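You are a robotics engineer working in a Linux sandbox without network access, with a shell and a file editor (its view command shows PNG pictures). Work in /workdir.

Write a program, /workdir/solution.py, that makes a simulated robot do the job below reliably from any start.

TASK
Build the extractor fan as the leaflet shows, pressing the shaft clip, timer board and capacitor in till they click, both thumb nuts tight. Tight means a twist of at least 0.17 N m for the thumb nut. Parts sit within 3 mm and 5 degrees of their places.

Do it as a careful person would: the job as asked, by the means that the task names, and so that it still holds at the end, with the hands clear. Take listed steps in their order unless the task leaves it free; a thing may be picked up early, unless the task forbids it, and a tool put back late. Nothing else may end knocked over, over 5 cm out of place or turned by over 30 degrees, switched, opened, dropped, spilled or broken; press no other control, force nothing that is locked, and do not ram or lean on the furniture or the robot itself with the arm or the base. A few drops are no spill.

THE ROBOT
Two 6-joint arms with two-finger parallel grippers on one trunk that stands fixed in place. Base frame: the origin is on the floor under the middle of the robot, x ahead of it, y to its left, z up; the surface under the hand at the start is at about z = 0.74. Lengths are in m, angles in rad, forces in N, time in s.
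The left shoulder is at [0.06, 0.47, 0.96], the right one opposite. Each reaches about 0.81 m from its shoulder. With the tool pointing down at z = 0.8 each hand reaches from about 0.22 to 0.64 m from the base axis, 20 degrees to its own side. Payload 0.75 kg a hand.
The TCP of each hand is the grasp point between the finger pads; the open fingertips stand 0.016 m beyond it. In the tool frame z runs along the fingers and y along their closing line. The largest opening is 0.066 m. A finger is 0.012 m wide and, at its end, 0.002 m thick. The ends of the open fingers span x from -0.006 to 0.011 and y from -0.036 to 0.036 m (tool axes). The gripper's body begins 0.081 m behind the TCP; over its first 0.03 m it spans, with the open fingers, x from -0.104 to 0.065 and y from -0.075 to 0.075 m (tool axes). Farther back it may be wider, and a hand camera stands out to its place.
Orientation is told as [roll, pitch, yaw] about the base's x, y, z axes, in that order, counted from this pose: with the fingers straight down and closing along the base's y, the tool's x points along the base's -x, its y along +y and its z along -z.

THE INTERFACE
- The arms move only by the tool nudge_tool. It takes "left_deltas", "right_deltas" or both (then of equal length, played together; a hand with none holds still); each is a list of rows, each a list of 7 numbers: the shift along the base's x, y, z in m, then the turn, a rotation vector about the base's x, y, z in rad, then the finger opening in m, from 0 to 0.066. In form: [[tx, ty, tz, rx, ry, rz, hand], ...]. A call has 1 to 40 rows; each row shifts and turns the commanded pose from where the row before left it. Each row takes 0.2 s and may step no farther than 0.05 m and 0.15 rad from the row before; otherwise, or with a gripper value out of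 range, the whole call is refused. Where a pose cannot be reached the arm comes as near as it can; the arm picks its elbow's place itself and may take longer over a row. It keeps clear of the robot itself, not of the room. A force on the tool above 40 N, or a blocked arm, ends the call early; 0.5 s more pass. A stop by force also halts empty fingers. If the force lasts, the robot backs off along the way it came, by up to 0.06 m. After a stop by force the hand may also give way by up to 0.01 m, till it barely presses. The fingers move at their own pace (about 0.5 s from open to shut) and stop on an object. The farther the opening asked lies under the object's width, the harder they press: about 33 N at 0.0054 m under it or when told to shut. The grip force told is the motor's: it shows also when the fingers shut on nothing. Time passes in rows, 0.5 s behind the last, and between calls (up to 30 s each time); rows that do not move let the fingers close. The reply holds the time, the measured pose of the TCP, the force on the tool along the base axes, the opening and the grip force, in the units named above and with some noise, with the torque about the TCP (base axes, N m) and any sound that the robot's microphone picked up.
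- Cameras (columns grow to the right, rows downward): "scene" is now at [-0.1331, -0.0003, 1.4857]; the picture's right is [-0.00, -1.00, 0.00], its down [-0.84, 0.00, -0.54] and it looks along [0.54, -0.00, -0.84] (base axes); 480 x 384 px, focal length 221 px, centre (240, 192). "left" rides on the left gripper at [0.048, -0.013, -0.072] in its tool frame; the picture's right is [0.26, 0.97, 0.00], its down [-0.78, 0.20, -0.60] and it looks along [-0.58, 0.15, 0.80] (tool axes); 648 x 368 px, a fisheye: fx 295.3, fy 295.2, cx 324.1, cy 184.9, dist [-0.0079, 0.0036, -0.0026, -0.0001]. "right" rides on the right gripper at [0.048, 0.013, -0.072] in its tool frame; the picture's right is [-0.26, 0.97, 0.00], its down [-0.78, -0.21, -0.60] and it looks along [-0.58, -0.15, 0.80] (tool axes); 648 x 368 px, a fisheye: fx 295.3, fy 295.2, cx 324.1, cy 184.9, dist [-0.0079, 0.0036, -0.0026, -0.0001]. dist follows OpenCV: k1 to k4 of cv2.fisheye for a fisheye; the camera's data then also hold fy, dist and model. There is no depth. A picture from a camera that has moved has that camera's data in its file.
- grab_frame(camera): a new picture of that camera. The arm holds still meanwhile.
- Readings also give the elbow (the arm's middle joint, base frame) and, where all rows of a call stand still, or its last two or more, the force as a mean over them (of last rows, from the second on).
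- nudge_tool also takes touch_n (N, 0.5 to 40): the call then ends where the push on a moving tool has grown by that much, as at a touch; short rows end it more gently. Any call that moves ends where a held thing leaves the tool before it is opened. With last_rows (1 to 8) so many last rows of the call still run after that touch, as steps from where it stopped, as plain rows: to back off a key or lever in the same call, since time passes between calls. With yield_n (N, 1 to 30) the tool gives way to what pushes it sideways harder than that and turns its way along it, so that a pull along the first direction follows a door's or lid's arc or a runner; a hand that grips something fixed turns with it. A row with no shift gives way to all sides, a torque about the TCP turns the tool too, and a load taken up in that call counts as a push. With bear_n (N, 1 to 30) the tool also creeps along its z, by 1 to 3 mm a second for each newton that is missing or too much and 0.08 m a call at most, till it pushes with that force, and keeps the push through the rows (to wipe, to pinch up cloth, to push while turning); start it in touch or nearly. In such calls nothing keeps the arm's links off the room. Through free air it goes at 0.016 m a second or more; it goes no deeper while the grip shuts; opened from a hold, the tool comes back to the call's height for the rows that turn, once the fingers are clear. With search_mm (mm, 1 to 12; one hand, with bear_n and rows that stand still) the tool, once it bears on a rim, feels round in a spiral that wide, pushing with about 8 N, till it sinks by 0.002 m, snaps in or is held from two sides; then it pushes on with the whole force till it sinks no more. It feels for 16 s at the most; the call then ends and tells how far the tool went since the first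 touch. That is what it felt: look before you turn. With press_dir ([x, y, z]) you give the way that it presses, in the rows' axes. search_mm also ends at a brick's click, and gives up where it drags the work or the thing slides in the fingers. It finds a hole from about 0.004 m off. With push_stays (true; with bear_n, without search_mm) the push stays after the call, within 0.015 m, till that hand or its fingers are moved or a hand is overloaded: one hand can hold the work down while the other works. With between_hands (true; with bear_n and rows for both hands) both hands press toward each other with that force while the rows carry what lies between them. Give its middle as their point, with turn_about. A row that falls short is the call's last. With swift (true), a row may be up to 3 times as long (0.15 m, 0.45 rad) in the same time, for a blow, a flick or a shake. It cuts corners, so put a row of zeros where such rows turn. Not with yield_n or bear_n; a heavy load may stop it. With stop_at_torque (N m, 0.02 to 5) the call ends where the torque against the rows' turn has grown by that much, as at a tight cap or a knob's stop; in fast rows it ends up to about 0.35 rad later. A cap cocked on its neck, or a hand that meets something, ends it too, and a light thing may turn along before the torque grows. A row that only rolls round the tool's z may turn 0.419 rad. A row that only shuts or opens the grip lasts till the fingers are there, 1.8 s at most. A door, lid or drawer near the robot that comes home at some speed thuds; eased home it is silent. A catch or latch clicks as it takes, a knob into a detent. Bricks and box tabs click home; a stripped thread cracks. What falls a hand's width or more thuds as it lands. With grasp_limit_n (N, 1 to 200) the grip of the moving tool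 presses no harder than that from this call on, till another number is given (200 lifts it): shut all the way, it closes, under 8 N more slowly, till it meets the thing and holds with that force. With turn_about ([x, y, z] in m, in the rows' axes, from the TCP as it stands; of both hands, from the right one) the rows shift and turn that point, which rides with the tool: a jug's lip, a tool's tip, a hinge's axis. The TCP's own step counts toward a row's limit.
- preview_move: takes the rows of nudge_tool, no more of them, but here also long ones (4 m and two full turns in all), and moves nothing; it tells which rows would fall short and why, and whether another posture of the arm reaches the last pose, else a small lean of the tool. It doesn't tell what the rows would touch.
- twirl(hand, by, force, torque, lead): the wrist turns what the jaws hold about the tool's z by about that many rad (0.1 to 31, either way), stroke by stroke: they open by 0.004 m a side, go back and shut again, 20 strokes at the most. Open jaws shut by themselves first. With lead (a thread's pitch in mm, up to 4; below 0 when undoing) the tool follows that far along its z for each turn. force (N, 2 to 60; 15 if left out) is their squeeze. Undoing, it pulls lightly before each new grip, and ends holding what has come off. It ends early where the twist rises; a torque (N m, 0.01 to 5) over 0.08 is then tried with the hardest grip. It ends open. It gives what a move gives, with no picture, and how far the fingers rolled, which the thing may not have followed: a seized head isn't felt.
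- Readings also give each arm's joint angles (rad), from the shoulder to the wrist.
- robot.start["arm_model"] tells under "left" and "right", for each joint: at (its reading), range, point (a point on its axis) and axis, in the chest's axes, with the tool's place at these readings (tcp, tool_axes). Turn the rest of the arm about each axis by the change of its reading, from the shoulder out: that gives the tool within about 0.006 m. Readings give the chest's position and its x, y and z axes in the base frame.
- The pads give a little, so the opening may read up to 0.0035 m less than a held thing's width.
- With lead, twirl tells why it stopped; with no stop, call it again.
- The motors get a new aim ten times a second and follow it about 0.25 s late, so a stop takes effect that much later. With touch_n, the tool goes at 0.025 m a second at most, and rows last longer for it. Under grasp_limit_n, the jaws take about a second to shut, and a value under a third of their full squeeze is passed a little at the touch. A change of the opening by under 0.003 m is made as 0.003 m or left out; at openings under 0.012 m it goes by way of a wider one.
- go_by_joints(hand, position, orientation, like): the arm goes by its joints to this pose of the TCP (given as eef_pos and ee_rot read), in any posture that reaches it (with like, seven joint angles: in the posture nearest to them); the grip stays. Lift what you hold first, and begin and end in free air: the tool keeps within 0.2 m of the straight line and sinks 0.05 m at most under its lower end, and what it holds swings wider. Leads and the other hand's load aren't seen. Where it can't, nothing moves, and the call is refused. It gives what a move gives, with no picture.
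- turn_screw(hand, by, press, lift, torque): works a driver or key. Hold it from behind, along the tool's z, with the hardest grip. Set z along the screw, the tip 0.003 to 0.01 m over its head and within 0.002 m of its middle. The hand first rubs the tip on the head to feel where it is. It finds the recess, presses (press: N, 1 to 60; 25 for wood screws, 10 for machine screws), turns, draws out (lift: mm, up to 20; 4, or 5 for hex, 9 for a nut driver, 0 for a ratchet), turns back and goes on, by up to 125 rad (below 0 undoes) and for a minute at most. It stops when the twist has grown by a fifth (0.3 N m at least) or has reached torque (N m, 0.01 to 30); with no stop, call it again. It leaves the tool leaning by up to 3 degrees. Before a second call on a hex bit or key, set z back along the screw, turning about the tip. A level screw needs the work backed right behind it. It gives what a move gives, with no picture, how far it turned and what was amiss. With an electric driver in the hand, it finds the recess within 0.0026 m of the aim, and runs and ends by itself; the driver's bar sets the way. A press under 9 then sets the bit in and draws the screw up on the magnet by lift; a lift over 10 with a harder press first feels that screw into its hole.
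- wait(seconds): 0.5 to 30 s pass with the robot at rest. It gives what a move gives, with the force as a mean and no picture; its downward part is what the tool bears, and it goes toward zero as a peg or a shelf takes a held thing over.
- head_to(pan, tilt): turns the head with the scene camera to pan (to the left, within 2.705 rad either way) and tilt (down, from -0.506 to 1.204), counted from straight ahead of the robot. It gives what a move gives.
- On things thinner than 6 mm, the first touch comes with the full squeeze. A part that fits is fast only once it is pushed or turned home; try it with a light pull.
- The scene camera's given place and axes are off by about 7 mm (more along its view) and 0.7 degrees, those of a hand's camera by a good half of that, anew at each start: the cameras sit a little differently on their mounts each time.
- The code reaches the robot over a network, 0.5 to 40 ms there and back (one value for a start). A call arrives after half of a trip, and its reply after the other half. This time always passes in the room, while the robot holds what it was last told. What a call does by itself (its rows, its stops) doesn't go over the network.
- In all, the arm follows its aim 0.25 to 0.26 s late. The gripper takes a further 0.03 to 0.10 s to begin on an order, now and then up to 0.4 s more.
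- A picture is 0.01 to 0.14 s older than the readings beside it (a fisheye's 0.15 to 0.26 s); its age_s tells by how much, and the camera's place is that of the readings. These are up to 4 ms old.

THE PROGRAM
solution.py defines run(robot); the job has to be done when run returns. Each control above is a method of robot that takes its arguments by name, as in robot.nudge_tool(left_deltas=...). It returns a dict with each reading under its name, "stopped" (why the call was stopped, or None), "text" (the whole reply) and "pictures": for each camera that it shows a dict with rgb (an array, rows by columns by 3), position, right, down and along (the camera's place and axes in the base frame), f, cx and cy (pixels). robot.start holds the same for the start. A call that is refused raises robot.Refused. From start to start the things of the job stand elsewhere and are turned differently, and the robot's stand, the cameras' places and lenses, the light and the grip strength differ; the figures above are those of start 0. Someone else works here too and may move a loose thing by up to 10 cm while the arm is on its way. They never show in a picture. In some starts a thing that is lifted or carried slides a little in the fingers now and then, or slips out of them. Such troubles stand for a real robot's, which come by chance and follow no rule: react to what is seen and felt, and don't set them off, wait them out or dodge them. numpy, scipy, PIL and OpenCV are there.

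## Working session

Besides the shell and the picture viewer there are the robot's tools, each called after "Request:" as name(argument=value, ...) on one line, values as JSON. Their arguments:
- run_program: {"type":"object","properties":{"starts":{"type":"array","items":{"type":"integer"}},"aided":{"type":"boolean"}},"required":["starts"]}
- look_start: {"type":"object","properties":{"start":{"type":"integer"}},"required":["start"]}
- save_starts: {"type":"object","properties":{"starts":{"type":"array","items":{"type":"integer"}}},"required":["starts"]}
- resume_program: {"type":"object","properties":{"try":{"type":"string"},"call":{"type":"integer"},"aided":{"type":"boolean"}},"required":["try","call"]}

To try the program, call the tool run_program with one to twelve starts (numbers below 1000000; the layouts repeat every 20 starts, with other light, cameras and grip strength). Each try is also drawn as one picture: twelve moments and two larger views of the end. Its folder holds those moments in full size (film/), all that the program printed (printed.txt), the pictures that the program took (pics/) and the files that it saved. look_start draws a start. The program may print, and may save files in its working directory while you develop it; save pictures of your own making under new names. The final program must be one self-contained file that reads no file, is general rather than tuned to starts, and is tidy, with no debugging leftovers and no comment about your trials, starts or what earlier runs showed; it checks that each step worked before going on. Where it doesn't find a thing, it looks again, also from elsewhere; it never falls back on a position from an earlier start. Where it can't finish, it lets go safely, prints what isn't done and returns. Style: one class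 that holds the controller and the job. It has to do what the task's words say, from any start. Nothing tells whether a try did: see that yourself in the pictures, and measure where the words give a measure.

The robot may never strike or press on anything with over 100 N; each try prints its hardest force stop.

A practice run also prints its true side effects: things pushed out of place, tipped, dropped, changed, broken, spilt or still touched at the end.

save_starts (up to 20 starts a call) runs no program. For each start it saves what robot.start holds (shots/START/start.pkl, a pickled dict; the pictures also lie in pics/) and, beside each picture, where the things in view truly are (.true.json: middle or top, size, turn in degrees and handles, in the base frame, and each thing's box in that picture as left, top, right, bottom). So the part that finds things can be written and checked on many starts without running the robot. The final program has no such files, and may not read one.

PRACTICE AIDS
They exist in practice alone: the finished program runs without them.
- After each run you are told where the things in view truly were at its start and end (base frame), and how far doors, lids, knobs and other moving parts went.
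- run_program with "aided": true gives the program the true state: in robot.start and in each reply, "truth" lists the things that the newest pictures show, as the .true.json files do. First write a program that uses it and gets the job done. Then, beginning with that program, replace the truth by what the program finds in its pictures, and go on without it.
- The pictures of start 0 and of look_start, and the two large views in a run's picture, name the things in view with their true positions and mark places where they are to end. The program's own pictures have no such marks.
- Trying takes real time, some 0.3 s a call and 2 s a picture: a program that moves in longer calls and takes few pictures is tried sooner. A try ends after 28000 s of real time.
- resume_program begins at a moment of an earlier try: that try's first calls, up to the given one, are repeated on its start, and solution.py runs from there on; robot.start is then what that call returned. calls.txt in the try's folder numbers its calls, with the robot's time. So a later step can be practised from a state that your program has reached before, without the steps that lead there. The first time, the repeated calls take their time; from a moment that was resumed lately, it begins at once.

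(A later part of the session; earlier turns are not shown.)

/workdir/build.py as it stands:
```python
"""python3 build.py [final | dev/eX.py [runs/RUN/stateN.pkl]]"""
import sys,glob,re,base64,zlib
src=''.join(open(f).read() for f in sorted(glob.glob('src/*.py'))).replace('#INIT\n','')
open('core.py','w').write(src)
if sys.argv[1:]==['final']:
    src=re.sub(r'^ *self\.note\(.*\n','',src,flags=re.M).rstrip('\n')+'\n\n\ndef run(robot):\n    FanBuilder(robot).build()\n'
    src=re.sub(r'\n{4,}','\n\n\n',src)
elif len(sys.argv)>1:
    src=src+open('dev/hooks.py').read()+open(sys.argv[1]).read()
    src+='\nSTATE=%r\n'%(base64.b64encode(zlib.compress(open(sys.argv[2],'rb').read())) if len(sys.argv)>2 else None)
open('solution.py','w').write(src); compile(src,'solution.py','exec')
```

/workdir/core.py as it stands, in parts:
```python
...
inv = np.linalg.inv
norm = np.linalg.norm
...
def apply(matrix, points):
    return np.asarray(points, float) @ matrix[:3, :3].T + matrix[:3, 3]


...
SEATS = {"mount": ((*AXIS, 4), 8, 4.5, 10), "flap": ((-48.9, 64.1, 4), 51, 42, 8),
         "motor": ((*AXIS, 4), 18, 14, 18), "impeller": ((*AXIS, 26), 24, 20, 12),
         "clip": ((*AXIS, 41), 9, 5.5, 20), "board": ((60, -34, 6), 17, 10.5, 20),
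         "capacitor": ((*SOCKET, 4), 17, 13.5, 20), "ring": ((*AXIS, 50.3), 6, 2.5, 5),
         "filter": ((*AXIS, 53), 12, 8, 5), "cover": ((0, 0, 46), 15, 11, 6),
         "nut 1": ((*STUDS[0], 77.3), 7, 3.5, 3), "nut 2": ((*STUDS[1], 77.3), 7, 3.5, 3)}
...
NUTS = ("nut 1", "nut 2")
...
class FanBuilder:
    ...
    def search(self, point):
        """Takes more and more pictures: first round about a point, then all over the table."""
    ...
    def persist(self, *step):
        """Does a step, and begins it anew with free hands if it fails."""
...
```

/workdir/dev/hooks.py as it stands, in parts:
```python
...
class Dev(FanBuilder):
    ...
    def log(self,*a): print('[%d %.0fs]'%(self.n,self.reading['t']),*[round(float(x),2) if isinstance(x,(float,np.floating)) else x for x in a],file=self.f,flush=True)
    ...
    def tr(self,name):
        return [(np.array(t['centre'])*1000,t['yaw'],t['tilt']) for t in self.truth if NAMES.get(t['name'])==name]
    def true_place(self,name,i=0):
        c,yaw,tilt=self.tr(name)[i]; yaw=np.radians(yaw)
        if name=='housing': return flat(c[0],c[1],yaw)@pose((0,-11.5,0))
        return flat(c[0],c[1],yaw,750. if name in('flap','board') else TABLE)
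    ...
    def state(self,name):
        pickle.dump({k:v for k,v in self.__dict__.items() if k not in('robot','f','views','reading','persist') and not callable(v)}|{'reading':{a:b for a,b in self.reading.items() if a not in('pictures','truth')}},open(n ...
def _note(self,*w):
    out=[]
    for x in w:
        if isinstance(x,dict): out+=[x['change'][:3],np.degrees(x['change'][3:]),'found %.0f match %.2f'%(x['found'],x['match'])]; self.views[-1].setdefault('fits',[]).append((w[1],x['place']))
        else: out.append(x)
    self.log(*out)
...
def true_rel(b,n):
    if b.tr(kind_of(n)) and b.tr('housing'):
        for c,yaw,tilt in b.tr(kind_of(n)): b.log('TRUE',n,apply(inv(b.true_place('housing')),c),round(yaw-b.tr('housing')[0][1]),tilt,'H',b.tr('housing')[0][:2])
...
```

```bash
cd /workdir && cat t93.py; python3 t93.py 056 | cut -c1-330
```

```text
import re,sys,glob
for r in sorted(glob.glob('runs/'+sys.argv[1]+'_*')):
  L=open(f'{r}/out.txt').read()
  for k in (1,2):
    T=[(float(a),float(b),float(w)) for a,b,w in re.findall(r'turn nut %d (\S+) \S+ (\S+) (\S+)'%k,L)]
    print(r[5:],k,' '.join('%.1f:%d'%(a,round(b*100)) for a,b,w in T if a>37.2))
056_start1007 1 37.3:3 37.6:17 37.8:28 37.9:25 38.0:10 38.2:32 38.4:9 38.5:28
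056_start1007 2 37.3:5 37.6:3 37.9:11 38.2:12 38.4:13 38.5:14 38.6:18 38.8:21 39.0:24 39.1:22 39.2:24 39.4:26 39.5:28 39.6:30 39.8:35
056_start1011 1 
056_start1011 2 
056_start1012 1 37.3:5 37.6:3 37.9:17 38.0:24 38.2:32 38.4:29 38.5:3 38.6:18 38.8:7 39.0:19 39.1:7 39.2:21 39.4:-1 39.5:24
056_start1012 2 37.3:3 37.6:5 37.9:6 38.2:11 38.5:16 38.6:24 38.8:13 39.0:17 39.1:21 39.2:19 39.4:28 39.5:28 39.7:29 39.9:31 40.0:20 40.1:6 40.3:0 40.5:29
056_start1013 1 37.3:5 37.6:25 37.8:29 37.9:20 38.0:26 38.2:11 38.4:25 38.5:15 38.6:18 38.8:20 39.0:4 39.1:20 39.2:7 39.4:22
056_start1013 2 37.3:8 37.6:1 37.9:12 38.2:7 38.5:15 38.6:20 38.8:18 39.0:17 39.1:16 39.2:26 39.4:16 39.5:11 39.7:8 39.9:27 40.0:26 40.1:29 40.3:3 40.5:23 40.6:3 40.8:23 40.9:4 41.0:29
056_start1016 1 37.3:4 37.6:6 37.9:4 38.2:1 38.5:1 38.8:4 39.1:3 39.4:1 39.6:4 39.9:7 40.2:4 40.5:4 40.8:6 41.1:3 41.4:3 41.7:6 42.0:7 42.3:6 42.6:10 42.9:24 43.0:26 43.2:22 43.4:30 43.5:23 43.6:6 43.8:12 44.0:24 44.1:8 44.2:21 44.4:29
056_start1016 2 37.3:2 37.6:6 37.9:11 38.2:13 38.4:12 38.5:18 38.6:20 38.8:17 39.0:19 39.1:22 39.2:32 39.4:22 39.5:13 39.7:-1 39.9:27 40.0:27 40.1:30 40.3:20 40.5:31
056_start1017 1 
056_start1017 2 
056_start1018 1 37.3:5 37.6:18 37.8:25 37.9:22 38.0:1 38.2:19 38.4:16 38.5:6 38.6:21 38.8:25
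056_start1018 2 37.3:7 37.6:9 37.9:16 38.0:14 38.2:16 38.4:19 38.5:20 38.6:23 38.8:24 39.0:24 39.1:28 39.2:18 39.4:29 39.5:25 39.7:23 39.9:12 40.0:3 40.1:11 40.3:18 40.5:16 40.6:9 40.8:11 40.9:14 41.0:13 41.2:19 41.4:9 41.5:6 41.6:1 41.8:9 42.0:11 42.1:15 42.2:3 42.4:8 42.5:13 42.7:16 42.9:5 43.0:12 43.1:0 43.3:9 43.5:9 43.6:13 
056_start1019 1 37.3:3 37.6:19 37.8:23 37.9:32 38.0:14 38.2:12 38.4:39
056_start1019 2 37.3:4 37.6:3 37.9:11 38.2:13 38.4:12 38.5:17 38.6:17 38.8:11 39.0:19 39.1:25 39.2:23 39.4:23 39.5:22 39.6:18 39.8:5 39.9:13 40.0:2 40.2:11 40.4:11 40.5:0 40.6:7 40.8:10 41.0:10 41.1:0 41.2:11 41.4:10 41.5:9 41.7:-1 41.9:8 42.0:5 42.1:5 42.3:13 42.5:13 42.6:7 42.8:5 42.9:14 43.0:-1 43.2:10 43.4:3 43.5:5 43.6:13 4
056_start1025 1 37.3:2 37.6:4 37.9:13 38.0:16 38.2:25 38.4:35 38.5:38 38.6:22 38.8:35
056_start1025 2 37.3:3 37.6:2 37.9:3 38.2:11 38.5:15 38.6:13 38.8:20 39.0:19 39.1:26 39.2:20 39.4:24 39.5:21 39.6:20 39.8:26 39.9:31 40.0:29 40.2:3 40.4:7 40.5:17 40.6:20 40.8:-2 41.0:-2 41.1:18 41.2:29
056_start1028 1 37.3:9 37.6:29 37.8:26 37.9:10 38.0:18 38.2:6 38.4:23 38.5:8 38.6:15 38.8:6 39.0:7 39.1:35
056_start1028 2 37.3:4 37.6:6 37.9:15 38.0:17 38.2:19 38.4:15 38.5:18 38.6:18 38.8:24 39.0:18 39.1:25 39.2:27 39.4:28 39.5:8 39.7:11 39.9:27 40.0:23 40.1:3 40.3:0 40.5:10 40.6:12 40.8:17 40.9:9 41.0:16 41.2:10 41.4:13 41.5:14 41.6:11 41.8:15 42.0:19 42.1:14 42.2:11 42.4:12 42.5:11 42.7:10 42.9:17 43.0:18 43.1:15 43.3:12 43.5:12 
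056_start1030 1 37.3:7 37.6:21 37.8:25 37.9:25 38.0:24 38.2:5 38.4:21 38.5:25 38.6:8 38.8:18 39.0:27 39.1:5 39.2:13 39.4:30
056_start1030 2 37.3:8 37.6:1 37.9:9 38.2:3 38.5:10 38.8:8 39.1:11 39.4:18 39.5:17 39.6:16 39.8:22 39.9:20 40.0:22 40.2:8 40.4:10 40.5:10 40.6:21 40.8:11 41.0:-7 41.1:16 41.2:19 41.4:12 41.5:12 41.7:7 41.9:16 42.0:24
056_start1034 1 37.3:7 37.6:18 37.8:24 37.9:31 38.0:26 38.2:5 38.4:14 38.5:27 38.6:24 38.8:19 39.0:2 39.1:5 39.2:15 39.4:11 39.5:-7 39.7:20 39.9:23 40.0:-1 40.1:17 40.3:4 40.5:1 40.6:12 40.8:10 40.9:17 41.0:1 41.2:19 41.4:7 41.5:16 41.6:10 41.8:11 42.0:27
056_start1034 2 37.3:6 37.6:3 37.9:3 38.2:5 38.5:14 38.6:18 38.8:19 39.0:22 39.1:23 39.2:23 39.4:22 39.5:29 39.6:14 39.8:17 39.9:13 40.0:6 40.2:6 40.4:9 40.5:29
```

```bash
cd /workdir && for r in runs/054_*; do echo $r; grep -E "COVER|RAMP|TWIRL|before|gripped" $r/out.txt | cut -c1-300; done
```

```text
runs/054_start1010
[177 352s] COVER False left
[192 369s] 0 before (84, 170, 0)
[193 370s] 0 gripped (84, 169, 0) 22.0
[263 490s] RAMP 0 36.6:2@231 36.9:1@214 37.2:0@196 37.5:5@179 37.8:23@162 (22,19,21) 37.9:26@155 (21,23,22) 38.1:24@155 (21,23,25) 38.2:2@155
[325 603s] A before (84, 128, 0)
[326 604s] A gripped (84, 125, 0) 22.0
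[387 712s] RAMP A 36.6:4@195 36.9:-2@178 37.2:1@161 37.5:-1@143 37.8:13@127 37.9:21@119 (19,23,23) 38.1:28@111 (23,23,21) 38.2:27@110 (25,21,21) 38.4:3@110
[441 818s] B before (84, 90, 0)
[442 819s] B gripped (84, 90, 0) 22.0
[510 939s] RAMP B 36.6:2@158 36.9:0@141 37.2:-1@124 37.5:-2@106 37.8:5@89 38.1:-1@72 38.4:-2@55 38.7:-4@37 39.0:8@20 39.3:25@5 (24,19,20) 39.4:30@359 (26,27,26)
[567 1048s] D before (84, 345, 0)
[568 1050s] D gripped (84, 343, 0) 22.0
[634 1166s] RAMP D 36.6:3@51 36.9:2@34 37.2:1@17 37.5:4@359 37.8:12@343 37.9:22@335 (22,20,19) 38.1:30@329 (26,22,24)
[692 1277s] C before (84, 308, 0)
[693 1279s] C gripped (84, 308, 0) 22.0
[770 1407s] RAMP C 36.6:3@15 36.9:-1@357 37.2:4@341 37.5:3@323 37.8:17@307 37.9:24@299 (21,22,20) 38.1:25@293 (26,22,21) 38.2:24@292 (21,20,24) 38.4:8@293
[775 1429s] TWIRL (79, 294, 0) the grip shut on nothing
runs/054_start1014
[217 413s] COVER True left
[231 428s] 0 before (84, 134, 0)
[232 430s] 0 gripped (84, 135, 0) 22.8
[299 548s] RAMP 0 36.6:7@221 36.9:3@204 37.2:6@187 37.5:5@169 37.8:14@153 37.9:23@145 (12,12,13) 38.1:30@138 (17,16,12) 38.2:37@133 (18,16,15)
[355 654s] A before (84, 115, 0)
[356 655s] A gripped (84, 115, 0) 22.1
[420 768s] RAMP A 36.6:5@184 36.9:10@168 37.2:5@150 37.5:8@132 37.8:11@115 38.1:24@105 (18,15,10) 38.2:21@103 (16,10,7) 38.4:7@104
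runs/054_start120
[188 375s] COVER False right
[203 392s] 0 before (84, 151, 0)
[204 393s] 0 gripped (84, 153, 0) 22.2
[265 503s] RAMP 0 36.6:4@229 36.9:4@211 37.2:3@193 37.5:5@176 37.8:24@159 (21,20,19) 37.9:27@151 (23,25,21) 38.1:37@151 (38,36,35)
[322 610s] A before (84, 148, 0)
[323 612s] A gripped (84, 149, 0) 22.8
[391 728s] RAMP A 36.6:-2@227 36.9:5@210 37.2:0@193 37.5:5@175 37.8:5@158 38.1:21@141 (18,20,19) 38.2:25@134 (25,20,22) 38.4:27@131 (25,25,26) 38.5:1@131
[448 834s] B before (84, 123, 0)
[449 835s] B gripped (84, 122, 0) 21.9
[522 963s] RAMP B 36.6:1@190 36.9:0@174 37.2:8@157 37.5:3@140 37.8:6@123 38.1:4@106 38.4:3@88 38.7:4@71 39.0:5@54 39.3:22@37 (19,21,20) 39.4:25@29 (27,27,24) 39.6:35@28 (35,34,35)
[581 1071s] D before (84, 16, 0)
[582 1072s] D gripped (84, 17, 0) 21.7
[648 1190s] RAMP D 36.6:4@85 36.9:4@67 37.2:6@51 37.5:4@33 37.8:9@16 38.1:26@359 (24,22,22) 38.2:36@353 (37,34,37)
[705 1296s] C before (84, 340, 0)
[706 1298s] C gripped (84, 340, 0) 21.9
[780 1423s] RAMP C 36.6:3@48 36.9:3@31 37.2:2@14 37.5:4@357 37.8:14@340 37.9:27@331 (26,17,19) 38.1:24@323 (21,24,22) 38.2:41@323 (34,35,31)
[785 1446s] TWIRL (79, 324, 0) the grip shut on nothing
runs/054_start136
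[348 701s] COVER True right
[363 717s] 0 before (84, 8, 0)
[364 718s] 0 gripped (84, 8, 0) 22.5
[489 931s] RAMP 0 36.6:0@144 36.9:-5@144 37.2:-4@144 37.5:2@144 37.8:-2@144 38.1:-2@144 38.4:1@144 38.7:3@144 39.0:-2@144 39.3:1@144 39.6:-5@144 39.9:2@114 40.2:0@114 40.5:-2@114 40.8:1@114 41.1:2@114 41.4:-3@114 41.7:1@114 42.0:0@114 42.3:2@114 42.6:0@114 42.9:-1@114 43.2:1@114 43.5:-1@114 43.8:2@1
```

```bash
cd /workdir && for p in 049 050 053 055 045; do python3 t93.py $p | cut -c1-200; done; grep -c cover runs/049_*/out.txt; grep "=====" runs/049_*/out.txt
```

```text
049_start1002 1 37.3:2 37.6:3 37.9:1 38.2:2 38.5:8 38.8:23 39.0:25 39.1:18 39.2:19 39.4:14 39.5:3 39.7:24 39.9:2
049_start1002 2 37.3:8 37.6:27 37.8:25 37.9:28 38.0:16
049_start1006 1 37.3:3 37.6:8 37.9:18 38.0:24 38.2:34
049_start1006 2 37.3:4 37.6:0 37.9:22 38.0:24 38.2:28 38.4:8
050_start1006 1 
050_start1006 2 37.3:4 37.6:1 37.9:7 38.2:26 38.4:26 38.5:10 38.6:18 38.8:10 39.0:17 39.1:4 39.2:16 39.4:6
053_start1002 1 37.3:3 37.6:4 37.9:18 38.0:20 38.2:5 38.4:15 38.5:29
053_start1002 2 37.3:3 37.6:7 37.9:8 38.2:23 38.4:21 38.5:21 38.6:8 38.8:21 39.0:5 39.1:20 39.2:8 39.4:23 39.5:3 39.7:22 39.9:21 40.0:4
053_start1006 1 37.3:2 37.6:3 37.9:23 38.0:33
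053_start1006 2 37.3:4 37.6:25 37.8:25 37.9:21 38.0:-1 38.2:30
053_start1009 1 37.3:3 37.6:21 37.8:27 37.9:31
053_start1009 2 37.3:6 37.6:5 37.9:17 38.0:23 38.2:30
053_start1010 1 37.3:9 37.6:9 37.9:15 38.0:11 38.2:1 38.4:14 38.5:12 38.6:29
053_start1010 2 37.3:4 37.6:7 37.9:19 38.0:28
053_start1014 1 37.3:5 37.6:5 37.9:20 38.0:26 38.2:18 38.4:2 38.5:18 38.6:-13 38.8:20 39.0:8 39.1:11 39.2:13 39.4:14 39.5:0 39.7:20 39.9:6 40.0:3 40.1:11 40.3:27 40.5:-17 40.6:18 40.8:24 40.9:17
053_start1014 2 37.3:5 37.6:3 37.9:4 38.2:14 38.4:14 38.5:13 38.6:19 38.8:21 39.0:22 39.1:22 39.2:22 39.4:25 39.5:21 39.6:18
053_start120 1 37.3:9 37.6:29
053_start120 2 37.3:-4 37.6:2 37.9:7 38.2:9 38.5:11 38.8:16 39.0:16 39.1:18 39.2:23 39.4:21 39.5:25 39.6:25
053_start129 1 37.3:8 37.6:15 37.8:29
053_start129 2 37.3:1 37.6:17 37.8:17 37.9:34
053_start136 1 37.3:14 37.5:25 37.6:32
053_start136 2 37.3:3 37.6:6 37.9:18 38.0:27 38.2:32
055_start1002 1 37.3:8 37.6:26 37.8:21 37.9:4 38.0:18 38.2:5 38.4:15 38.5:5 38.6:19 38.8:27 39.0:23 39.1:11 39.2:15 39.4:15 39.5:3 39.7:16 39.9:21
055_start1002 2 37.3:-2 37.6:2 37.9:10 38.2:13 38.5:15 38.6:17 38.8:18 39.0:17 39.1:19 39.2:19 39.4:16 39.5:1 39.7:13 39.9:20 40.0:2 40.1:4 40.3:22 40.5:23 40.6:1 40.8:4 40.9:12 41.0:24
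055_start1006 1 37.3:4 37.6:13 37.8:22 37.9:23 38.0:31 38.2:18 38.4:9 38.5:36
055_start1006 2 37.3:0 37.6:3 37.9:10 38.2:15 38.4:5 38.5:11 38.6:14 38.8:15 39.0:17 39.1:24 39.2:23 39.4:18 39.5:15 39.7:-2 39.9:22 40.0:26 40.1:28 40.3:30 40.5:37
055_start1009 1 37.3:7 37.6:15 37.8:1 37.9:18 38.0:33 38.2:37 38.4:27 38.5:13 38.6:3 38.8:22 39.0:26 39.1:8 39.2:17 39.4:0 39.5:11 39.7:-1 39.9:24
055_start1009 2 37.3:4 37.6:9 37.9:13 38.0:13 38.2:8 38.4:18 38.5:21 38.6:23 38.8:19 39.0:28 39.1:24 39.2:27 39.4:25 39.5:27 39.6:23 39.8:9 39.9:25 40.0:28
055_start1010 1 37.3:5 37.5:-4 37.6:-4 37.8:0 37.9:-1 38.0:5 38.2:4 38.4:4 38.5:-3 38.6:0 38.8:6 39.0:8 39.1:16 39.2:-2 39.4:-5 39.5:15 39.7:22 39.9:20 40.0:1 40.1:1 40.3:13 40.5:14 40.6:-8 40.8:6 40.
055_start1010 2 37.3:5 37.6:7 37.9:11 38.2:18 38.4:10 38.5:15 38.6:15 38.8:20 39.0:22 39.1:21 39.2:20 39.4:0 39.5:17 39.7:13 39.9:-2 40.0:16 40.1:3 40.3:-1 40.5:8 40.6:11 40.8:8 40.9:10 41.0:15 41.2:1
055_start1014 1 37.3:3 37.6:9 37.9:20 38.0:32 38.2:32 38.4:-6 38.5:16 38.6:22 38.8:0 39.0:15 39.1:4 39.2:13 39.4:0 39.5:29
055_start1014 2 37.3:7 37.6:12 37.9:19 38.0:16 38.2:16 38.4:17 38.5:16 38.6:19 38.8:28 39.0:28 39.1:24 39.2:22 39.4:19 39.5:16 39.7:22 39.9:16 40.0:10 40.1:14 40.3:25 40.5:-5 40.6:13 40.8:18 40.9:-3 4
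055_start120 1 37.3:4 37.6:18 37.8:25 37.9:19 38.0:21 38.2:27 38.4:-7 38.5:28
055_start120 2 37.3:0 37.6:9 37.9:4 38.2:7 38.5:15 38.6:17 38.8:20 39.0:17 39.1:31 39.2:25 39.4:24 39.5:8 39.7:8 39.9:16 40.0:29 40.1:30 40.3:35
055_start129 1 37.3:5 37.6:16 37.8:23 37.9:33 38.0:25 38.2:21 38.4:26 38.5:2 38.6:19 38.8:24 39.0:-5 39.1:16 39.2:23
055_start129 2 37.3:3 37.6:7 37.9:12 38.2:12 38.5:15 38.6:17 38.8:18 39.0:21 39.1:24 39.2:26 39.4:25 39.5:32 39.6:27 39.8:26 39.9:3 40.0:26 40.2:1 40.4:21
055_start136 1 37.3:0 37.6:14 37.8:19 37.9:30 38.0:34 38.2:23 38.4:15 38.5:23 38.6:1 38.8:5 39.0:24 39.1:10 39.2:-6 39.4:17 39.5:26
055_start136 2 37.3:9 37.6:6 37.9:16 38.0:14 38.2:15 38.4:15 38.5:21 38.6:20 38.8:22 39.0:12 39.1:-11 39.2:24 39.4:23 39.5:27 39.7:25 39.9:31 40.0:25 40.1:10 40.3:13 40.5:19 40.6:-4 40.8:18 40.9:25
045_start120 1 37.3:-2 37.6:4 37.9:12 38.2:28
045_start120 2 37.3:9 37.6:9 37.9:8 38.2:8 38.5:16 38.6:16 38.8:22 39.0:24 39.1:21 39.2:23 39.4:23 39.5:30
045_start123 1 37.3:1 37.6:14 37.8:23 37.9:34
045_start123 2 37.3:4 37.6:17 37.8:21 37.9:30
045_start126 1 37.3:2 37.6:2 37.9:18 38.0:20 38.2:34
045_start126 2 37.3:4 37.6:11 37.9:23 38.0:10 38.2:0 38.4:16 38.5:32
045_start127 1 37.3:3 37.6:5 37.9:3 38.2:6 38.5:7 38.8:20 39.0:18 39.1:15 39.2:23 39.4:12 39.5:30
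045_start127 2 37.3:2 37.6:0 37.9:8 38.2:24 38.4:35
045_start131 1 37.3:4 37.6:10 37.9:31
045_start131 2 37.3:4 37.6:11 37.9:19 38.0:3 38.2:23 38.4:16 38.5:34
045_start132 1 37.3:4 37.6:10 37.9:26 38.0:30
045_start132 2 37.3:8 37.6:13 37.8:24 37.9:30
045_start133 1 37.3:3 37.6:1 37.9:14 38.0:21 38.2:29
045_start133 2 37.3:0 37.6:16 37.8:26 37.9:14 38.0:18 38.2:11 38.4:21 38.5:11 38.6:30
045_start134 1 
045_start134 2 
045_start136 1 37.3:2 37.6:6 37.9:15 38.0:23 38.2:36
045_start136 2 37.3:-2 37.6:0 37.9:6 38.2:11 38.5:20 38.6:16 38.8:22 39.0:18 39.1:19 39.2:24 39.4:25 39.5:25 39.6:23
045_start137 1 37.3:7 37.6:19 37.8:24 37.9:35
045_start137 2 37.3:3 37.6:11 37.9:31
045_start138 1 37.3:1 37.6:3 37.9:3 38.2:-1 38.5:3 38.8:2 39.1:4 39.4:11 39.6:8 39.9:24 40.0:20 40.2:7 40.4:14 40.5:18 40.6:9 40.8:12 41.0:20 41.1:14 41.2:5 41.4:13 41.5:-7 41.7:-10 41.9:3 42.0:-5 42.
045_start138 2 37.3:-1 37.6:4 37.9:1 38.2:4 38.5:1 38.8:6 39.1:7 39.4:10 39.6:16 39.8:11 39.9:9 40.0:17 40.2:19 40.4:20 40.5:24 40.6:27 40.8:20 41.0:2 41.1:2 41.2:25 41.4:28
045_start139 1 37.3:4 37.6:15 37.8:22 37.9:21 38.0:24 38.2:5 38.4:29
045_start139 2 37.3:8 37.6:12 37.9:27 38.0:27 38.2:24 38.4:12
runs/049_start1002/out.txt:15
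runs/049_start1006/out.txt:6
runs/049_start1002/out.txt:[134 296s] ===== fasten nut 1
runs/049_start1002/out.txt:[354 672s] ===== fasten nut 2
runs/049_start1006/out.txt:[159 335s] ===== fasten nut 1
runs/049_start1006/out.txt:[349 679s] ===== fasten nut 2
```

```bash
cd /workdir && cat dev/hooks.py; cat > dev/e76.py <<'EOF'
def ang(b,n):
    if b.tr('nut') and b.tr('housing'):
        for c,yaw,tilt in b.tr('nut'):
            p=apply(inv(b.true_place('housing')),c)
            if norm(p[:2]-SEATS[n][0][:2])<5: return round(yaw-b.tr('housing')[0][1])%360
def watch(b):
    def note(*w):
        _note(b,*w)
        if w[0]=='turn' and (w[2]>36.9 or w[2]<1.2): b.log('   T',w[1],'%.2f %.2f'%(w[2],w[4]),ang(b,'nut 1'),ang(b,'nut 2'))
        if w[0] in('firm','tightened','brace'): b.log('   T',w[0],ang(b,'nut 1'),ang(b,'nut 2'))
    b.note=note
def experiment(b):
    watch(b)
    b.persist(b.find_parts); b.persist(b.place_housing); b.persist(b.install,'cover')
    for n in NUTS*2+NUTS[:1]:
        b.twists[n]=[]
        b.log('===== fasten',n); b.state(f'state{b.n}.pkl'); b.persist(b.fasten,n); true_rel(b,n)
EOF
python3 build.py dev/e76.py
```

```text
import pickle, time, traceback
np.set_printoptions(precision=2,suppress=True,linewidth=220)
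NAMES={'fan housing':'housing','draught flap':'flap','rubber motor mount':'mount','fan motor':'motor','blue impeller':'impeller','grey inlet ring':'ring','round lint filter':'filter','grille cover':'cover','red shaft clip':'clip','timer board':'board','capacitor':'capacitor','thumb nut':'nut','small slotted holder':'holder','leaflet':'leaflet'}
class Dev(FanBuilder):
    def __init__(self,robot):
        self.f=open('out.txt','w'); self.n=0; self.views=[]; self.truth=robot.start.get('truth',[]); self.t0=time.process_time()
        super().__init__(robot)
    def log(self,*a): print('[%d %.0fs]'%(self.n,self.reading['t']),*[round(float(x),2) if isinstance(x,(float,np.floating)) else x for x in a],file=self.f,flush=True)
    def call(self,control,**k):
        r=super().call(control,**k); self.n+=1
        if control=='grab_frame': self.pic={a:b for a,b in r['pictures'][k['camera']].items() if a!='rgb'}
        if r.get('truth'): self.truth=r['truth']
        if control!='grab_frame':
            odd=[l for l in r['text'].split('\n') if l and not l.startswith(('t:','left_','right_','chest','head','left joints','right joints'))]
            if odd or r['stopped']: self.log('  !!',control,r['stopped'],odd)
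        return r
    def look(self,hand,*a,**k):
        v=super().look(hand,*a,**k); v['n']=self.n; v['pic']=self.pic; v['read']={a:b for a,b in self.reading.items() if a.startswith(hand)}
        import copy
        self.views.append({**{a:b for a,b in v.items() if a not in('features','fingers','rgb','tints','shown')},'jpg':cv2.imencode('.png',v['rgb'])[1],'truth':self.truth,'where':copy.deepcopy(self.where),'held':copy.deepcopy(self.held),'fitted':list(self.fitted)})
        return v
    def tr(self,name):
        return [(np.array(t['centre'])*1000,t['yaw'],t['tilt']) for t in self.truth if NAMES.get(t['name'])==name]
    def true_place(self,name,i=0):
        c,yaw,tilt=self.tr(name)[i]; yaw=np.radians(yaw)
        if name=='housing': return flat(c[0],c[1],yaw)@pose((0,-11.5,0))
        return flat(c[0],c[1],yaw,750. if name in('flap','board') else TABLE)
    def save(self):
        self.log('cpu',time.process_time()-self.t0)
        pickle.dump(self.views[85:170],open('views2.pkl','wb')); pickle.dump(self.views[170:],open('views3.pkl','wb'))
        pickle.dump(dict(views=self.views[:85],zero=self.zero,merr=self.mount_error,mount=self.mount,lag=self.lag,chain=self.chain),open('views.pkl','wb'))
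    def state(self,name):
        pickle.dump({k:v for k,v in self.__dict__.items() if k not in('robot','f','views','reading','persist') and not callable(v)}|{'reading':{a:b for a,b in self.reading.items() if a not in('pictures','truth')}},open(name,'wb'))
def _note(self,*w):
    out=[]
    for x in w:
        if isinstance(x,dict): out+=[x['change'][:3],np.degrees(x['change'][3:]),'found %.0f match %.2f'%(x['found'],x['match'])]; self.views[-1].setdefault('fits',[]).append((w[1],x['place']))
        else: out.append(x)
    self.log(*out)
Dev.note=_note
def calib(b,h):
    H=b.where['housing']; c=H[:3,3]; az=bearing(h,c)
    for dh,lean,back,z in ((0,0.1,40,170),(0.9,0.0,20,140),(-0.9,0.0,20,140),(0,0.5,110,130),(0.7,0.45,90,150),(-0.7,0.45,90,150),(1.9,0,10,140),(-1.9,0,10,140)):
        hd=az+dh; T0=tool_at(c+[0,0,z]-back*np.array([np.cos(hd),np.sin(hd),0]),hd,lean); T=within_reach(h,T0)
        if not np.isfinite(strain(h,T[None])[0]) or (norm(T-T0)>60 and abs(dh)>1): continue
        b.travel(h,T); v=b.look(h); n=sum(s['hand']==h for s in b.sightings)
        ok=b.sight_housing(v,(10,10,6,3,3,3) if n<3 else (3,3,3,1,1,1),3000 if n<3 else 600)
        if not ok: b.log('sight failed',dh,lean)
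    b.log(h,b.zero[h]*1000,b.mount_error[h][:3],b.mount_error[h][3:]*1000,b.where['housing'][:2,3],norm(b.calibrate(),axis=1))
def take_truth(b):
    for n in NAMES.values():
        for i,(c,yaw,tilt) in enumerate(b.tr(n)):
            if n=='leaflet': continue
            T=b.true_place(n,i)
            if n=='capacitor': T=T@pose((0,0,12.5),(0,np.pi/2,0))@pose((0,0,-27))
            if n=='board': T=T@pose((-5.5,0,0),(0,0.02,0))
            k=n
            if n=='nut': k='nut 1' if 'nut 1' not in b.where or norm(b.where['nut 1'][:2,3]-T[:2,3])<5 else 'nut 2'
            b.where.setdefault(k,T)
def aided_start(b):
    take_truth(b)
    for h in HANDS: b.park(h)
    for h in HANDS:
        for y in(100,400):
            b.travel(h,tool_at((380,y if h=='left' else -y,1020),0,0.2)); b.look(h); take_truth(b)
        b.park(h)
    b.log(sorted(b.where))
def run(robot):
    if STATE:
        import base64,zlib
        b=Dev.__new__(Dev); d=pickle.loads(zlib.decompress(base64.b64decode(STATE)))
        b.tipped={'capacitor'}; b.__dict__.update(d); b.robot=robot; b.f=open('out.txt','w'); b.views=[]; b.reading={**d.get('reading',{}),**robot.start}; b.t0=time.process_time()
        if 'left_eef_pos' not in b.reading: b.reading.update(robot.wait(seconds=0.5)); b.n+=1
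    else: b=Dev(robot)
    try: experiment(b)
    except Exception: b.log(traceback.format_exc()); print('EXC',traceback.format_exc()[-300:])
    b.state(f'state{b.n}.pkl'); b.save()
def true_rel(b,n):
    if b.tr(kind_of(n)) and b.tr('housing'):
        for c,yaw,tilt in b.tr(kind_of(n)): b.log('TRUE',n,apply(inv(b.true_place('housing')),c),round(yaw-b.tr('housing')[0][1]),tilt,'H',b.tr('housing')[0][:2])
MID={'housing':(0,11.5,42),'flap':(0,0,31),'mount':(0,0,8.6),'motor':(0,0,23),'impeller':(0,0,10.5),'ring':(0,0,7),'filter':(0,0,7),'cover':(0,0,20.4),'clip':(0,0,6),'board':(5.6,0,29),'capacitor':(0,0,27),'nut':(0,0,7)}
def _check(self,hand,view):
    FanBuilder.check_hold(self,hand,view)
    view=self.views[-1]; n,hold=self.held[hand]; P=view['tool']@hold; c=apply(P,MID[kind_of(n)]); T=self.tr(kind_of(n))
    if T:
        t=min(T,key=lambda t:norm(t[0]-c)); e=c-t[0]
        if n!='housing' and self.tr('housing') and norm(c[:2]-self.where['housing'][:2,3])<130:
            F=dict(self.views[-1].get('fits',[])); e[:2]-=(apply(self.where['housing'],MID['housing'])-self.tr('housing')[0][0])[:2]
        else: e[:2]=0
        self.log('inhand',n,'below tcp',view['tool'][2,3]-t[0][2],'tilt',t[2],np.degrees(tilt_of(P)),'err',e,'w',self.width(hand))
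Dev.check_hold=_check
```

Request:
run_program(starts=[1002,1006,1009,120], aided=true)

```text
start 1002: the program ran to its end; ended at 1871 s after 1100 calls; force stops 0; side effects: none; picture: runs/057_start1002/film.png
truly, at the start (base frame, m): fan housing middle [0.569, 0.069, 0.782], turned 173.0 degrees; draught flap middle [0.328, -0.082, 0.781], turned -80.0 degrees; rubber motor mount middle [0.421, 0.555, 0.748], turned -167.0 degrees; fan motor middle [0.346, 0.06, 0.763], turned -62.0 degrees; blue impeller middle [0.474, 0.274, 0.75], turned -14.0 degrees; grey inlet ring middle [0.623, 0.284, 0.747], turned -105.0 degrees; round lint filter middle [0.467, -0.237, 0.747], turned 7.0 degrees; grille cover middle [0.608, -0.149, 0.76], turned 92.0 degrees; red shaft clip middle [0.341, 0.226, 0.746], turned 76.0 degrees; timer board middle [0.369, -0.075, 0.779], turned -170.0 degrees; capacitor middle [0.469, -0.134, 0.752], turned 127.0 degrees; thumb nut middle [0.455, 0.368, 0.747], turned -41.0 degrees; thumb nut middle [0.361, 0.391, 0.747], turned 2.0 degrees; small slotted holder middle [0.351, -0.078, 0.756], turned -80.0 degrees
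truly, at the end (base frame, m): fan housing middle [0.32, 0.072, 0.782], turned -3.0 degrees; draught flap middle [0.328, -0.082, 0.781], turned -80.0 degrees; rubber motor mount middle [0.421, 0.555, 0.748], turned -167.0 degrees; fan motor middle [0.386, 0.18, 0.763], turned -46.0 degrees; blue impeller middle [0.474, 0.274, 0.75], turned -14.0 degrees; grey inlet ring middle [0.623, 0.284, 0.747], turned -105.0 degrees; round lint filter middle [0.467, -0.237, 0.747], turned 7.0 degrees; grille cover middle [0.32, 0.06, 0.806], turned 177.0 degrees; red shaft clip middle [0.341, 0.226, 0.746], turned 76.0 degrees; timer board middle [0.369, -0.075, 0.779], turned -170.0 degrees; capacitor middle [0.469, -0.134, 0.752], turned 127.0 degrees; thumb nut middle [0.398, 0.116, 0.819], turned 179.0 degrees; thumb nut middle [0.242, 0.004, 0.819], turned -144.0 degrees; small slotted holder middle [0.351, -0.078, 0.756], turned -80.0 degrees; leaflet middle [0.829, 0.092, 0.873], turned -94.0 degrees

start 1006: the program ran to its end; ended at 2068 s after 1189 calls; force stops 0; side effects: none; picture: runs/057_start1006/film.png
truly, at the start (base frame, m): fan housing middle [0.567, 0.04, 0.782], turned 171.0 degrees; draught flap middle [0.361, -0.107, 0.781], turned -80.0 degrees; rubber motor mount middle [0.411, 0.17, 0.748], turned -71.0 degrees; fan motor middle [0.412, -0.002, 0.763], turned -32.0 degrees; blue impeller middle [0.582, 0.3, 0.75], turned 109.0 degrees; grey inlet ring middle [0.404, 0.286, 0.747], turned -178.0 degrees; round lint filter middle [0.365, -0.203, 0.747], turned 11.0 degrees; grille cover middle [0.678, -0.242, 0.76], turned -91.0 degrees; red shaft clip middle [0.708, 0.18, 0.746], turned -160.0 degrees; timer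 board middle [0.402, -0.099, 0.779], turned -170.0 degrees; capacitor middle [0.413, -0.285, 0.752], turned -10.0 degrees; thumb nut middle [0.456, 0.426, 0.747], turned -128.0 degrees; thumb nut middle [0.507, -0.131, 0.747], turned 73.0 degrees; small slotted holder middle [0.384, -0.103, 0.756], turned -80.0 degrees
truly, at the end (base frame, m): fan housing middle [0.313, 0.039, 0.782], turned -171.0 degrees; draught flap middle [0.361, -0.107, 0.781], turned -80.0 degrees; rubber motor mount middle [0.455, 0.183, 0.748], turned -57.0 degrees; fan motor middle [0.486, -0.058, 0.763], turned -47.0 degrees; blue impeller middle [0.582, 0.3, 0.75], turned 109.0 degrees; grey inlet ring middle [0.404, 0.286, 0.747], turned -178.0 degrees; round lint filter middle [0.365, -0.203, 0.747], turned 11.0 degrees; grille cover middle [0.311, 0.05, 0.806], turned 9.0 degrees; timer board middle [0.402, -0.099, 0.779], turned -170.0 degrees; capacitor middle [0.413, -0.285, 0.752], turned -10.0 degrees; thumb nut middle [0.376, 0.122, 0.819], turned -21.0 degrees; thumb nut middle [0.247, -0.021, 0.819], turned -24.0 degrees; small slotted holder middle [0.384, -0.103, 0.756], turned -80.0 degrees

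start 1009: the program ran to its end; ended at 2493 s after 1501 calls; force stops 0; side effects: none; picture: runs/057_start1009/film.png
truly, at the start (base frame, m): fan housing middle [0.549, 0.06, 0.782], turned -93.0 degrees; draught flap middle [0.492, -0.111, 0.781], turned -97.0 degrees; rubber motor mount middle [0.377, 0.158, 0.748], turned -21.0 degrees; fan motor middle [0.346, 0.273, 0.763], turned 63.0 degrees; blue impeller middle [0.332, 0.399, 0.75], turned -13.0 degrees; grey inlet ring middle [0.6, 0.423, 0.747], turned 115.0 degrees; round lint filter middle [0.37, -0.05, 0.747], turned 127.0 degrees; grille cover middle [0.701, -0.212, 0.76], turned 156.0 degrees; red shaft clip middle [0.536, 0.279, 0.746], turned -71.0 degrees; timer board middle [0.533, -0.116, 0.779], turned 173.0 degrees; capacitor middle [0.521, -0.339, 0.752], turned -31.0 degrees; thumb nut middle [0.348, 0.068, 0.747], turned 84.0 degrees; thumb nut middle [0.432, 0.357, 0.747], turned 178.0 degrees; small slotted holder middle [0.514, -0.114, 0.756], turned -97.0 degrees
truly, at the end (base frame, m): fan housing middle [0.33, -0.083, 0.782], turned -116.0 degrees; draught flap middle [0.492, -0.111, 0.781], turned -97.0 degrees; rubber motor mount middle [0.377, 0.158, 0.748], turned -21.0 degrees; fan motor middle [0.346, 0.273, 0.763], turned 63.0 degrees; blue impeller middle [0.332, 0.399, 0.75], turned -13.0 degrees; grey inlet ring middle [0.6, 0.423, 0.747], turned 115.0 degrees; round lint filter middle [0.359, -0.219, 0.747], turned 118.0 degrees; grille cover middle [0.319, -0.078, 0.806], turned 65.0 degrees; red shaft clip middle [0.536, 0.279, 0.746], turned -71.0 degrees; timer board middle [0.533, -0.116, 0.779], turned 173.0 degrees; capacitor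 middle [0.521, -0.339, 0.752], turned -31.0 degrees; thumb nut middle [0.341, -0.172, 0.819], turned -27.0 degrees; thumb nut middle [0.298, 0.015, 0.819], turned -59.0 degrees; small slotted holder middle [0.514, -0.114, 0.756], turned -97.0 degrees

start 120: the program ran to its end; ended at 1756 s after 1021 calls; force stops 0; side effects: none; picture: runs/057_start120/film.png
truly, at the start (base frame, m): fan housing middle [0.628, 0.126, 0.782], turned 81.0 degrees; draught flap middle [0.514, -0.051, 0.781], turned -96.0 degrees; rubber motor mount middle [0.423, 0.221, 0.748], turned -94.0 degrees; fan motor middle [0.38, 0.08, 0.763], turned 76.0 degrees; blue impeller middle [0.449, 0.456, 0.75], turned -55.0 degrees; grey inlet ring middle [0.617, 0.58, 0.747], turned -163.0 degrees; round lint filter middle [0.344, -0.171, 0.747], turned 98.0 degrees; grille cover middle [0.612, -0.231, 0.76], turned -12.0 degrees; red shaft clip middle [0.434, 0.374, 0.746], turned -164.0 degrees; timer board middle [0.555, -0.055, 0.779], turned 174.0 degrees; capacitor middle [0.43, -0.06, 0.752], turned 105.0 degrees; thumb nut middle [0.507, 0.338, 0.747], turned -108.0 degrees; thumb nut middle [0.453, 0.126, 0.747], turned 91.0 degrees; small slotted holder middle [0.536, -0.053, 0.756], turned -96.0 degrees
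truly, at the end (base frame, m): fan housing middle [0.311, 0.043, 0.782], turned -130.0 degrees; draught flap middle [0.514, -0.051, 0.781], turned -96.0 degrees; rubber motor mount middle [0.423, 0.221, 0.748], turned -94.0 degrees; fan motor middle [0.356, 0.209, 0.763], turned 76.0 degrees; blue impeller middle [0.449, 0.456, 0.75], turned -55.0 degrees; grey inlet ring middle [0.617, 0.58, 0.747], turned -163.0 degrees; round lint filter middle [0.344, -0.171, 0.747], turned 98.0 degrees; grille cover middle [0.302, 0.05, 0.806], turned 50.0 degrees; capacitor middle [0.43, -0.06, 0.752], turned 105.0 degrees; thumb nut middle [0.305, 0.147, 0.819], turned 88.0 degrees; thumb nut middle [0.299, -0.046, 0.819], turned 39.0 degrees; small slotted holder middle [0.536, -0.053, 0.756], turned -96.0 degrees
```

```bash
cd /workdir && cat > t99.py <<'EOF'
"twist and true nut angles per fasten pass (dev/e76.py)"
import re,sys,glob
for r in sorted(glob.glob('runs/'+sys.argv[1]+'_*')):
    print(r)
    for part in open(r+'/out.txt').read().split('===== fasten ')[1:]:
        k=int(part[4]); out=[]
        for l in part.split('\n'):
            m=re.search(r'   T nut \d (\S+) (\S+) (\S+) (\S+)',l)
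            if m: out.append('%d@%s'%(round(float(m[2])*100),m[2+k]))
            m=re.search(r'   T (firm|tightened|brace) (\S+) (\S+)',l)
            if m: out.append('|' if m[1]=='firm' else '[%s %s %s]'%(m[1][0],m[2],m[3]))
            if 'heard' in l: out.append(l[l.index('heard'):][:40])
        print('  nut',k,' '.join(out)[:700])
EOF
python3 t99.py 057
```

```text
runs/057_start1002
  nut 1 [b 285 None] -1@222 0@335 3@318 11@303 17@293 3@293 | 24@293 24@291 17@290 | 17@291 19@290 14@290 5@290 | 17@289 26@289 | [t 289 None]
  nut 2 [b 290 318] 5@256 5@18 3@1 3@344 8@326 9@309 13@293 10@285 16@276 18@268 19@260 21@252 24@244 25@237 27@235 | 22@234 3@234 | 24@233 1@233 | 21@233 2@233 | [t 291 233] [b 291 233] 25@232 | [t 290 232]
  nut 1 [b 290 232] 9@280 13@264 11@256 19@248 16@241 19@233 18@226 25@218 24@210 30@204 18@203 | 17@203 10@203 19@203 29@199 27@192 20@192 | 29@189 | [t 189 233]
  nut 2 [b 188 233] 12@226 6@226 15@226 | 20@226 22@226 7@225 | 19@225 23@225 11@225 | 13@225 20@224 2@224 | [t 189 224] [b 189 224] 16@223 27@219 | [t 189 218]
  nut 1 [b 188 218] 22@188 6@188 | 22@188 21@187 5@187 | 23@188 17@187 5@187 | 24@187 19@186 2@186 | [t 187 219] [b 186 219] 14@186 18@186 0@186 | 15@185 14@185 7@185 14@185 12@185 18@184 4@184 | 11@184 -4@184 -1@184 4@184 | | [t 184 219] [b 184 219] 9@184 20@183 1@183 | 18@183 20@183 -2@183 | 8@183 27@183 | [t 182 219]
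runs/057_start1006
  nut 1 [b 263 None] 5@201 8@327 0@309 4@292 20@276 30@271 30@266 21@265 | 3@266 18@265 22@265 | | [t 260 None] [b 260 None] 26@254 | [t 254 None]
  nut 2 [b 254 339] 2@275 1@35 4@18 4@0 6@344 14@327 13@318 18@310 22@302 17@294 23@286 21@278 22@270 18@262 29@254 25@251 | 26@244 36@235 | [t 254 235]
  nut 1 [b 254 235] 10@237 15@220 22@212 18@203 20@195 26@187 24@179 27@171 27@163 27@158 21@157 10@157 | 11@157 -3@157 7@157 21@157 -3@156 | 11@157 6@156 -2@156 | [t 156 236] [b 156 236] 29@156 | [t 156 236]
  nut 2 [b 156 236] 20@235 19@235 | -1@235 12@234 7@226 10@218 15@211 14@203 10@195 14@191 6@190 12@191 9@190 | [t 156 190] [b 156 190] 10@186 | 12@184 | | [t 156 184] [b 156 184] 17@179 11@177 2@177 | 12@176 17@173 | 11@172 17@170 | 4@174 5@174 | [t 157 175] [b 157 175] 17@174 16@166 18@158 18@153 13@151 7@150 | 12@149 | | | [t 157 150]
  nut 1 [b 157 150] 12@157 1@157 35@156 30@152 21@152 | 33@150 24@149 7@149 | -4@149 | 20@149 | [t 149 150] [b 149 150] 29@147 | [t 147 150]
runs/057_start1009
  nut 1 [b 276 None] -1@212 9@304 16@288 22@282 34@276 26@275 | 13@276 2@276 24@275 29@275 3@275 | 17@275 -3@275 | 21@274 7@274 | [t 274 None] [b 274 None] 10@274 12@274 1@274 | | | | [t 274 None] [b 274 None] 23@274 | [t 274 None]
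  nut 2 [b 274 223] 1@161 0@267 1@251 8@234 8@217 14@200 16@192 20@183 18@175 19@166 20@158 26@150 18@142 28@133 27@126 27@123 | 21@123 | | | [t 276 126] [b 275 125] 15@117 21@111 25@110 | [t 275 110]
  nut 1 [b 275 110] 7@258 13@241 16@232 20@224 17@215 20@206 24@198 30@190 20@181 | 11@181 18@181 27@180 3@179 | 0@179 11@180 24@180 9@179 | 6@179 13@179 22@179 9@178 | [t 178 110] [b 178 110] 0@179 15@179 21@178 2@177 | -2@178 17@178 17@177 | 14@172 9@171 13@171 | 10@163 10@155 12@153 | [t 153 111] [b 153 111] 8@153 7@151 12@144 10@137 16@134 0@134 | 15@127 16@125 -2@124 | 10@124 10@122 | 10@121 4@121 | [t 121 111] [b 121 111] 11@120 12@120 2@119 | 11@118 8@117 | [t 117 111]
  nut 2 [b 117 111] -9@110 15@100 9@91 18@83 11@75 14@67 18@60 12@59 11@58 15@58 | 13@57 | 14@56 -6@56 | 16@55 -8@55 | [t 117 55] [b 117 55] 27@55 | [t 117 55]
  nut 1 [b 118 55] 12@117 11@115 12@114 | 1@114 11@114 15@113 7@112 | 11@111 12@110 10@111 | | [t 111 56] [b 111 56] 13@109 -1@108 9@108 15@107 11@107 | 13@101 10@99 2@99 11@99 8@98 14@98 8@97 | 11@96 | [t 98 55] [b 98 55] 13@99 14@97 13@95 | 15@95 12@94 12@93 | 15@93 14@92 8@91 | 15@91 11@90 15@90 2@90 | [t 90 56] [b 90 56] 8@90 11@89 21@88 | [t 89 57]
runs/057_start120
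  nut 1 [b 282 None] 3@219 -2@318 3@301 16@284 22@276 30@270 -6@270 | 33@267 25@267 12@267 | 20@266 8@266 | 18@266 | [t 267 None] [b 266 None] 24@266 | [t 266 None]
  nut 2 [b 266 341] 5@278 -1@21 -1@4 9@347 9@330 15@313 13@305 18@297 20@288 18@280 27@272 25@264 29@256 26@247 29@240 29@237 | 30@230 28@230 6@230 | 28@230 25@229 5@229 | 25@229 31@226 | [t 268 226]
  nut 1 [b 268 226] 11@254 10@237 21@221 18@213 22@205 11@197 | 27@194 23@187 16@179 | 13@179 11@179 25@179 26@178 5@177 | 15@177 4@177 | [t 177 226] [b 177 226] 0@177 15@177 23@177 | [t 177 226]
  nut 2 [b 177 226] 33@223 15@222 | 1@223 29@222 31@222 2@221 | 2@221 25@220 35@218 | [t 178 218]
  nut 1 [b 178 218] 4@178 27@173 18@172 11@172 | 21@172 4@172 | | | [t 172 218] [b 172 218] 22@170 3@170 | 5@169 | 7@170 | | [t 169 218] [b 169 218] 26@169 | [t 169 218]
```

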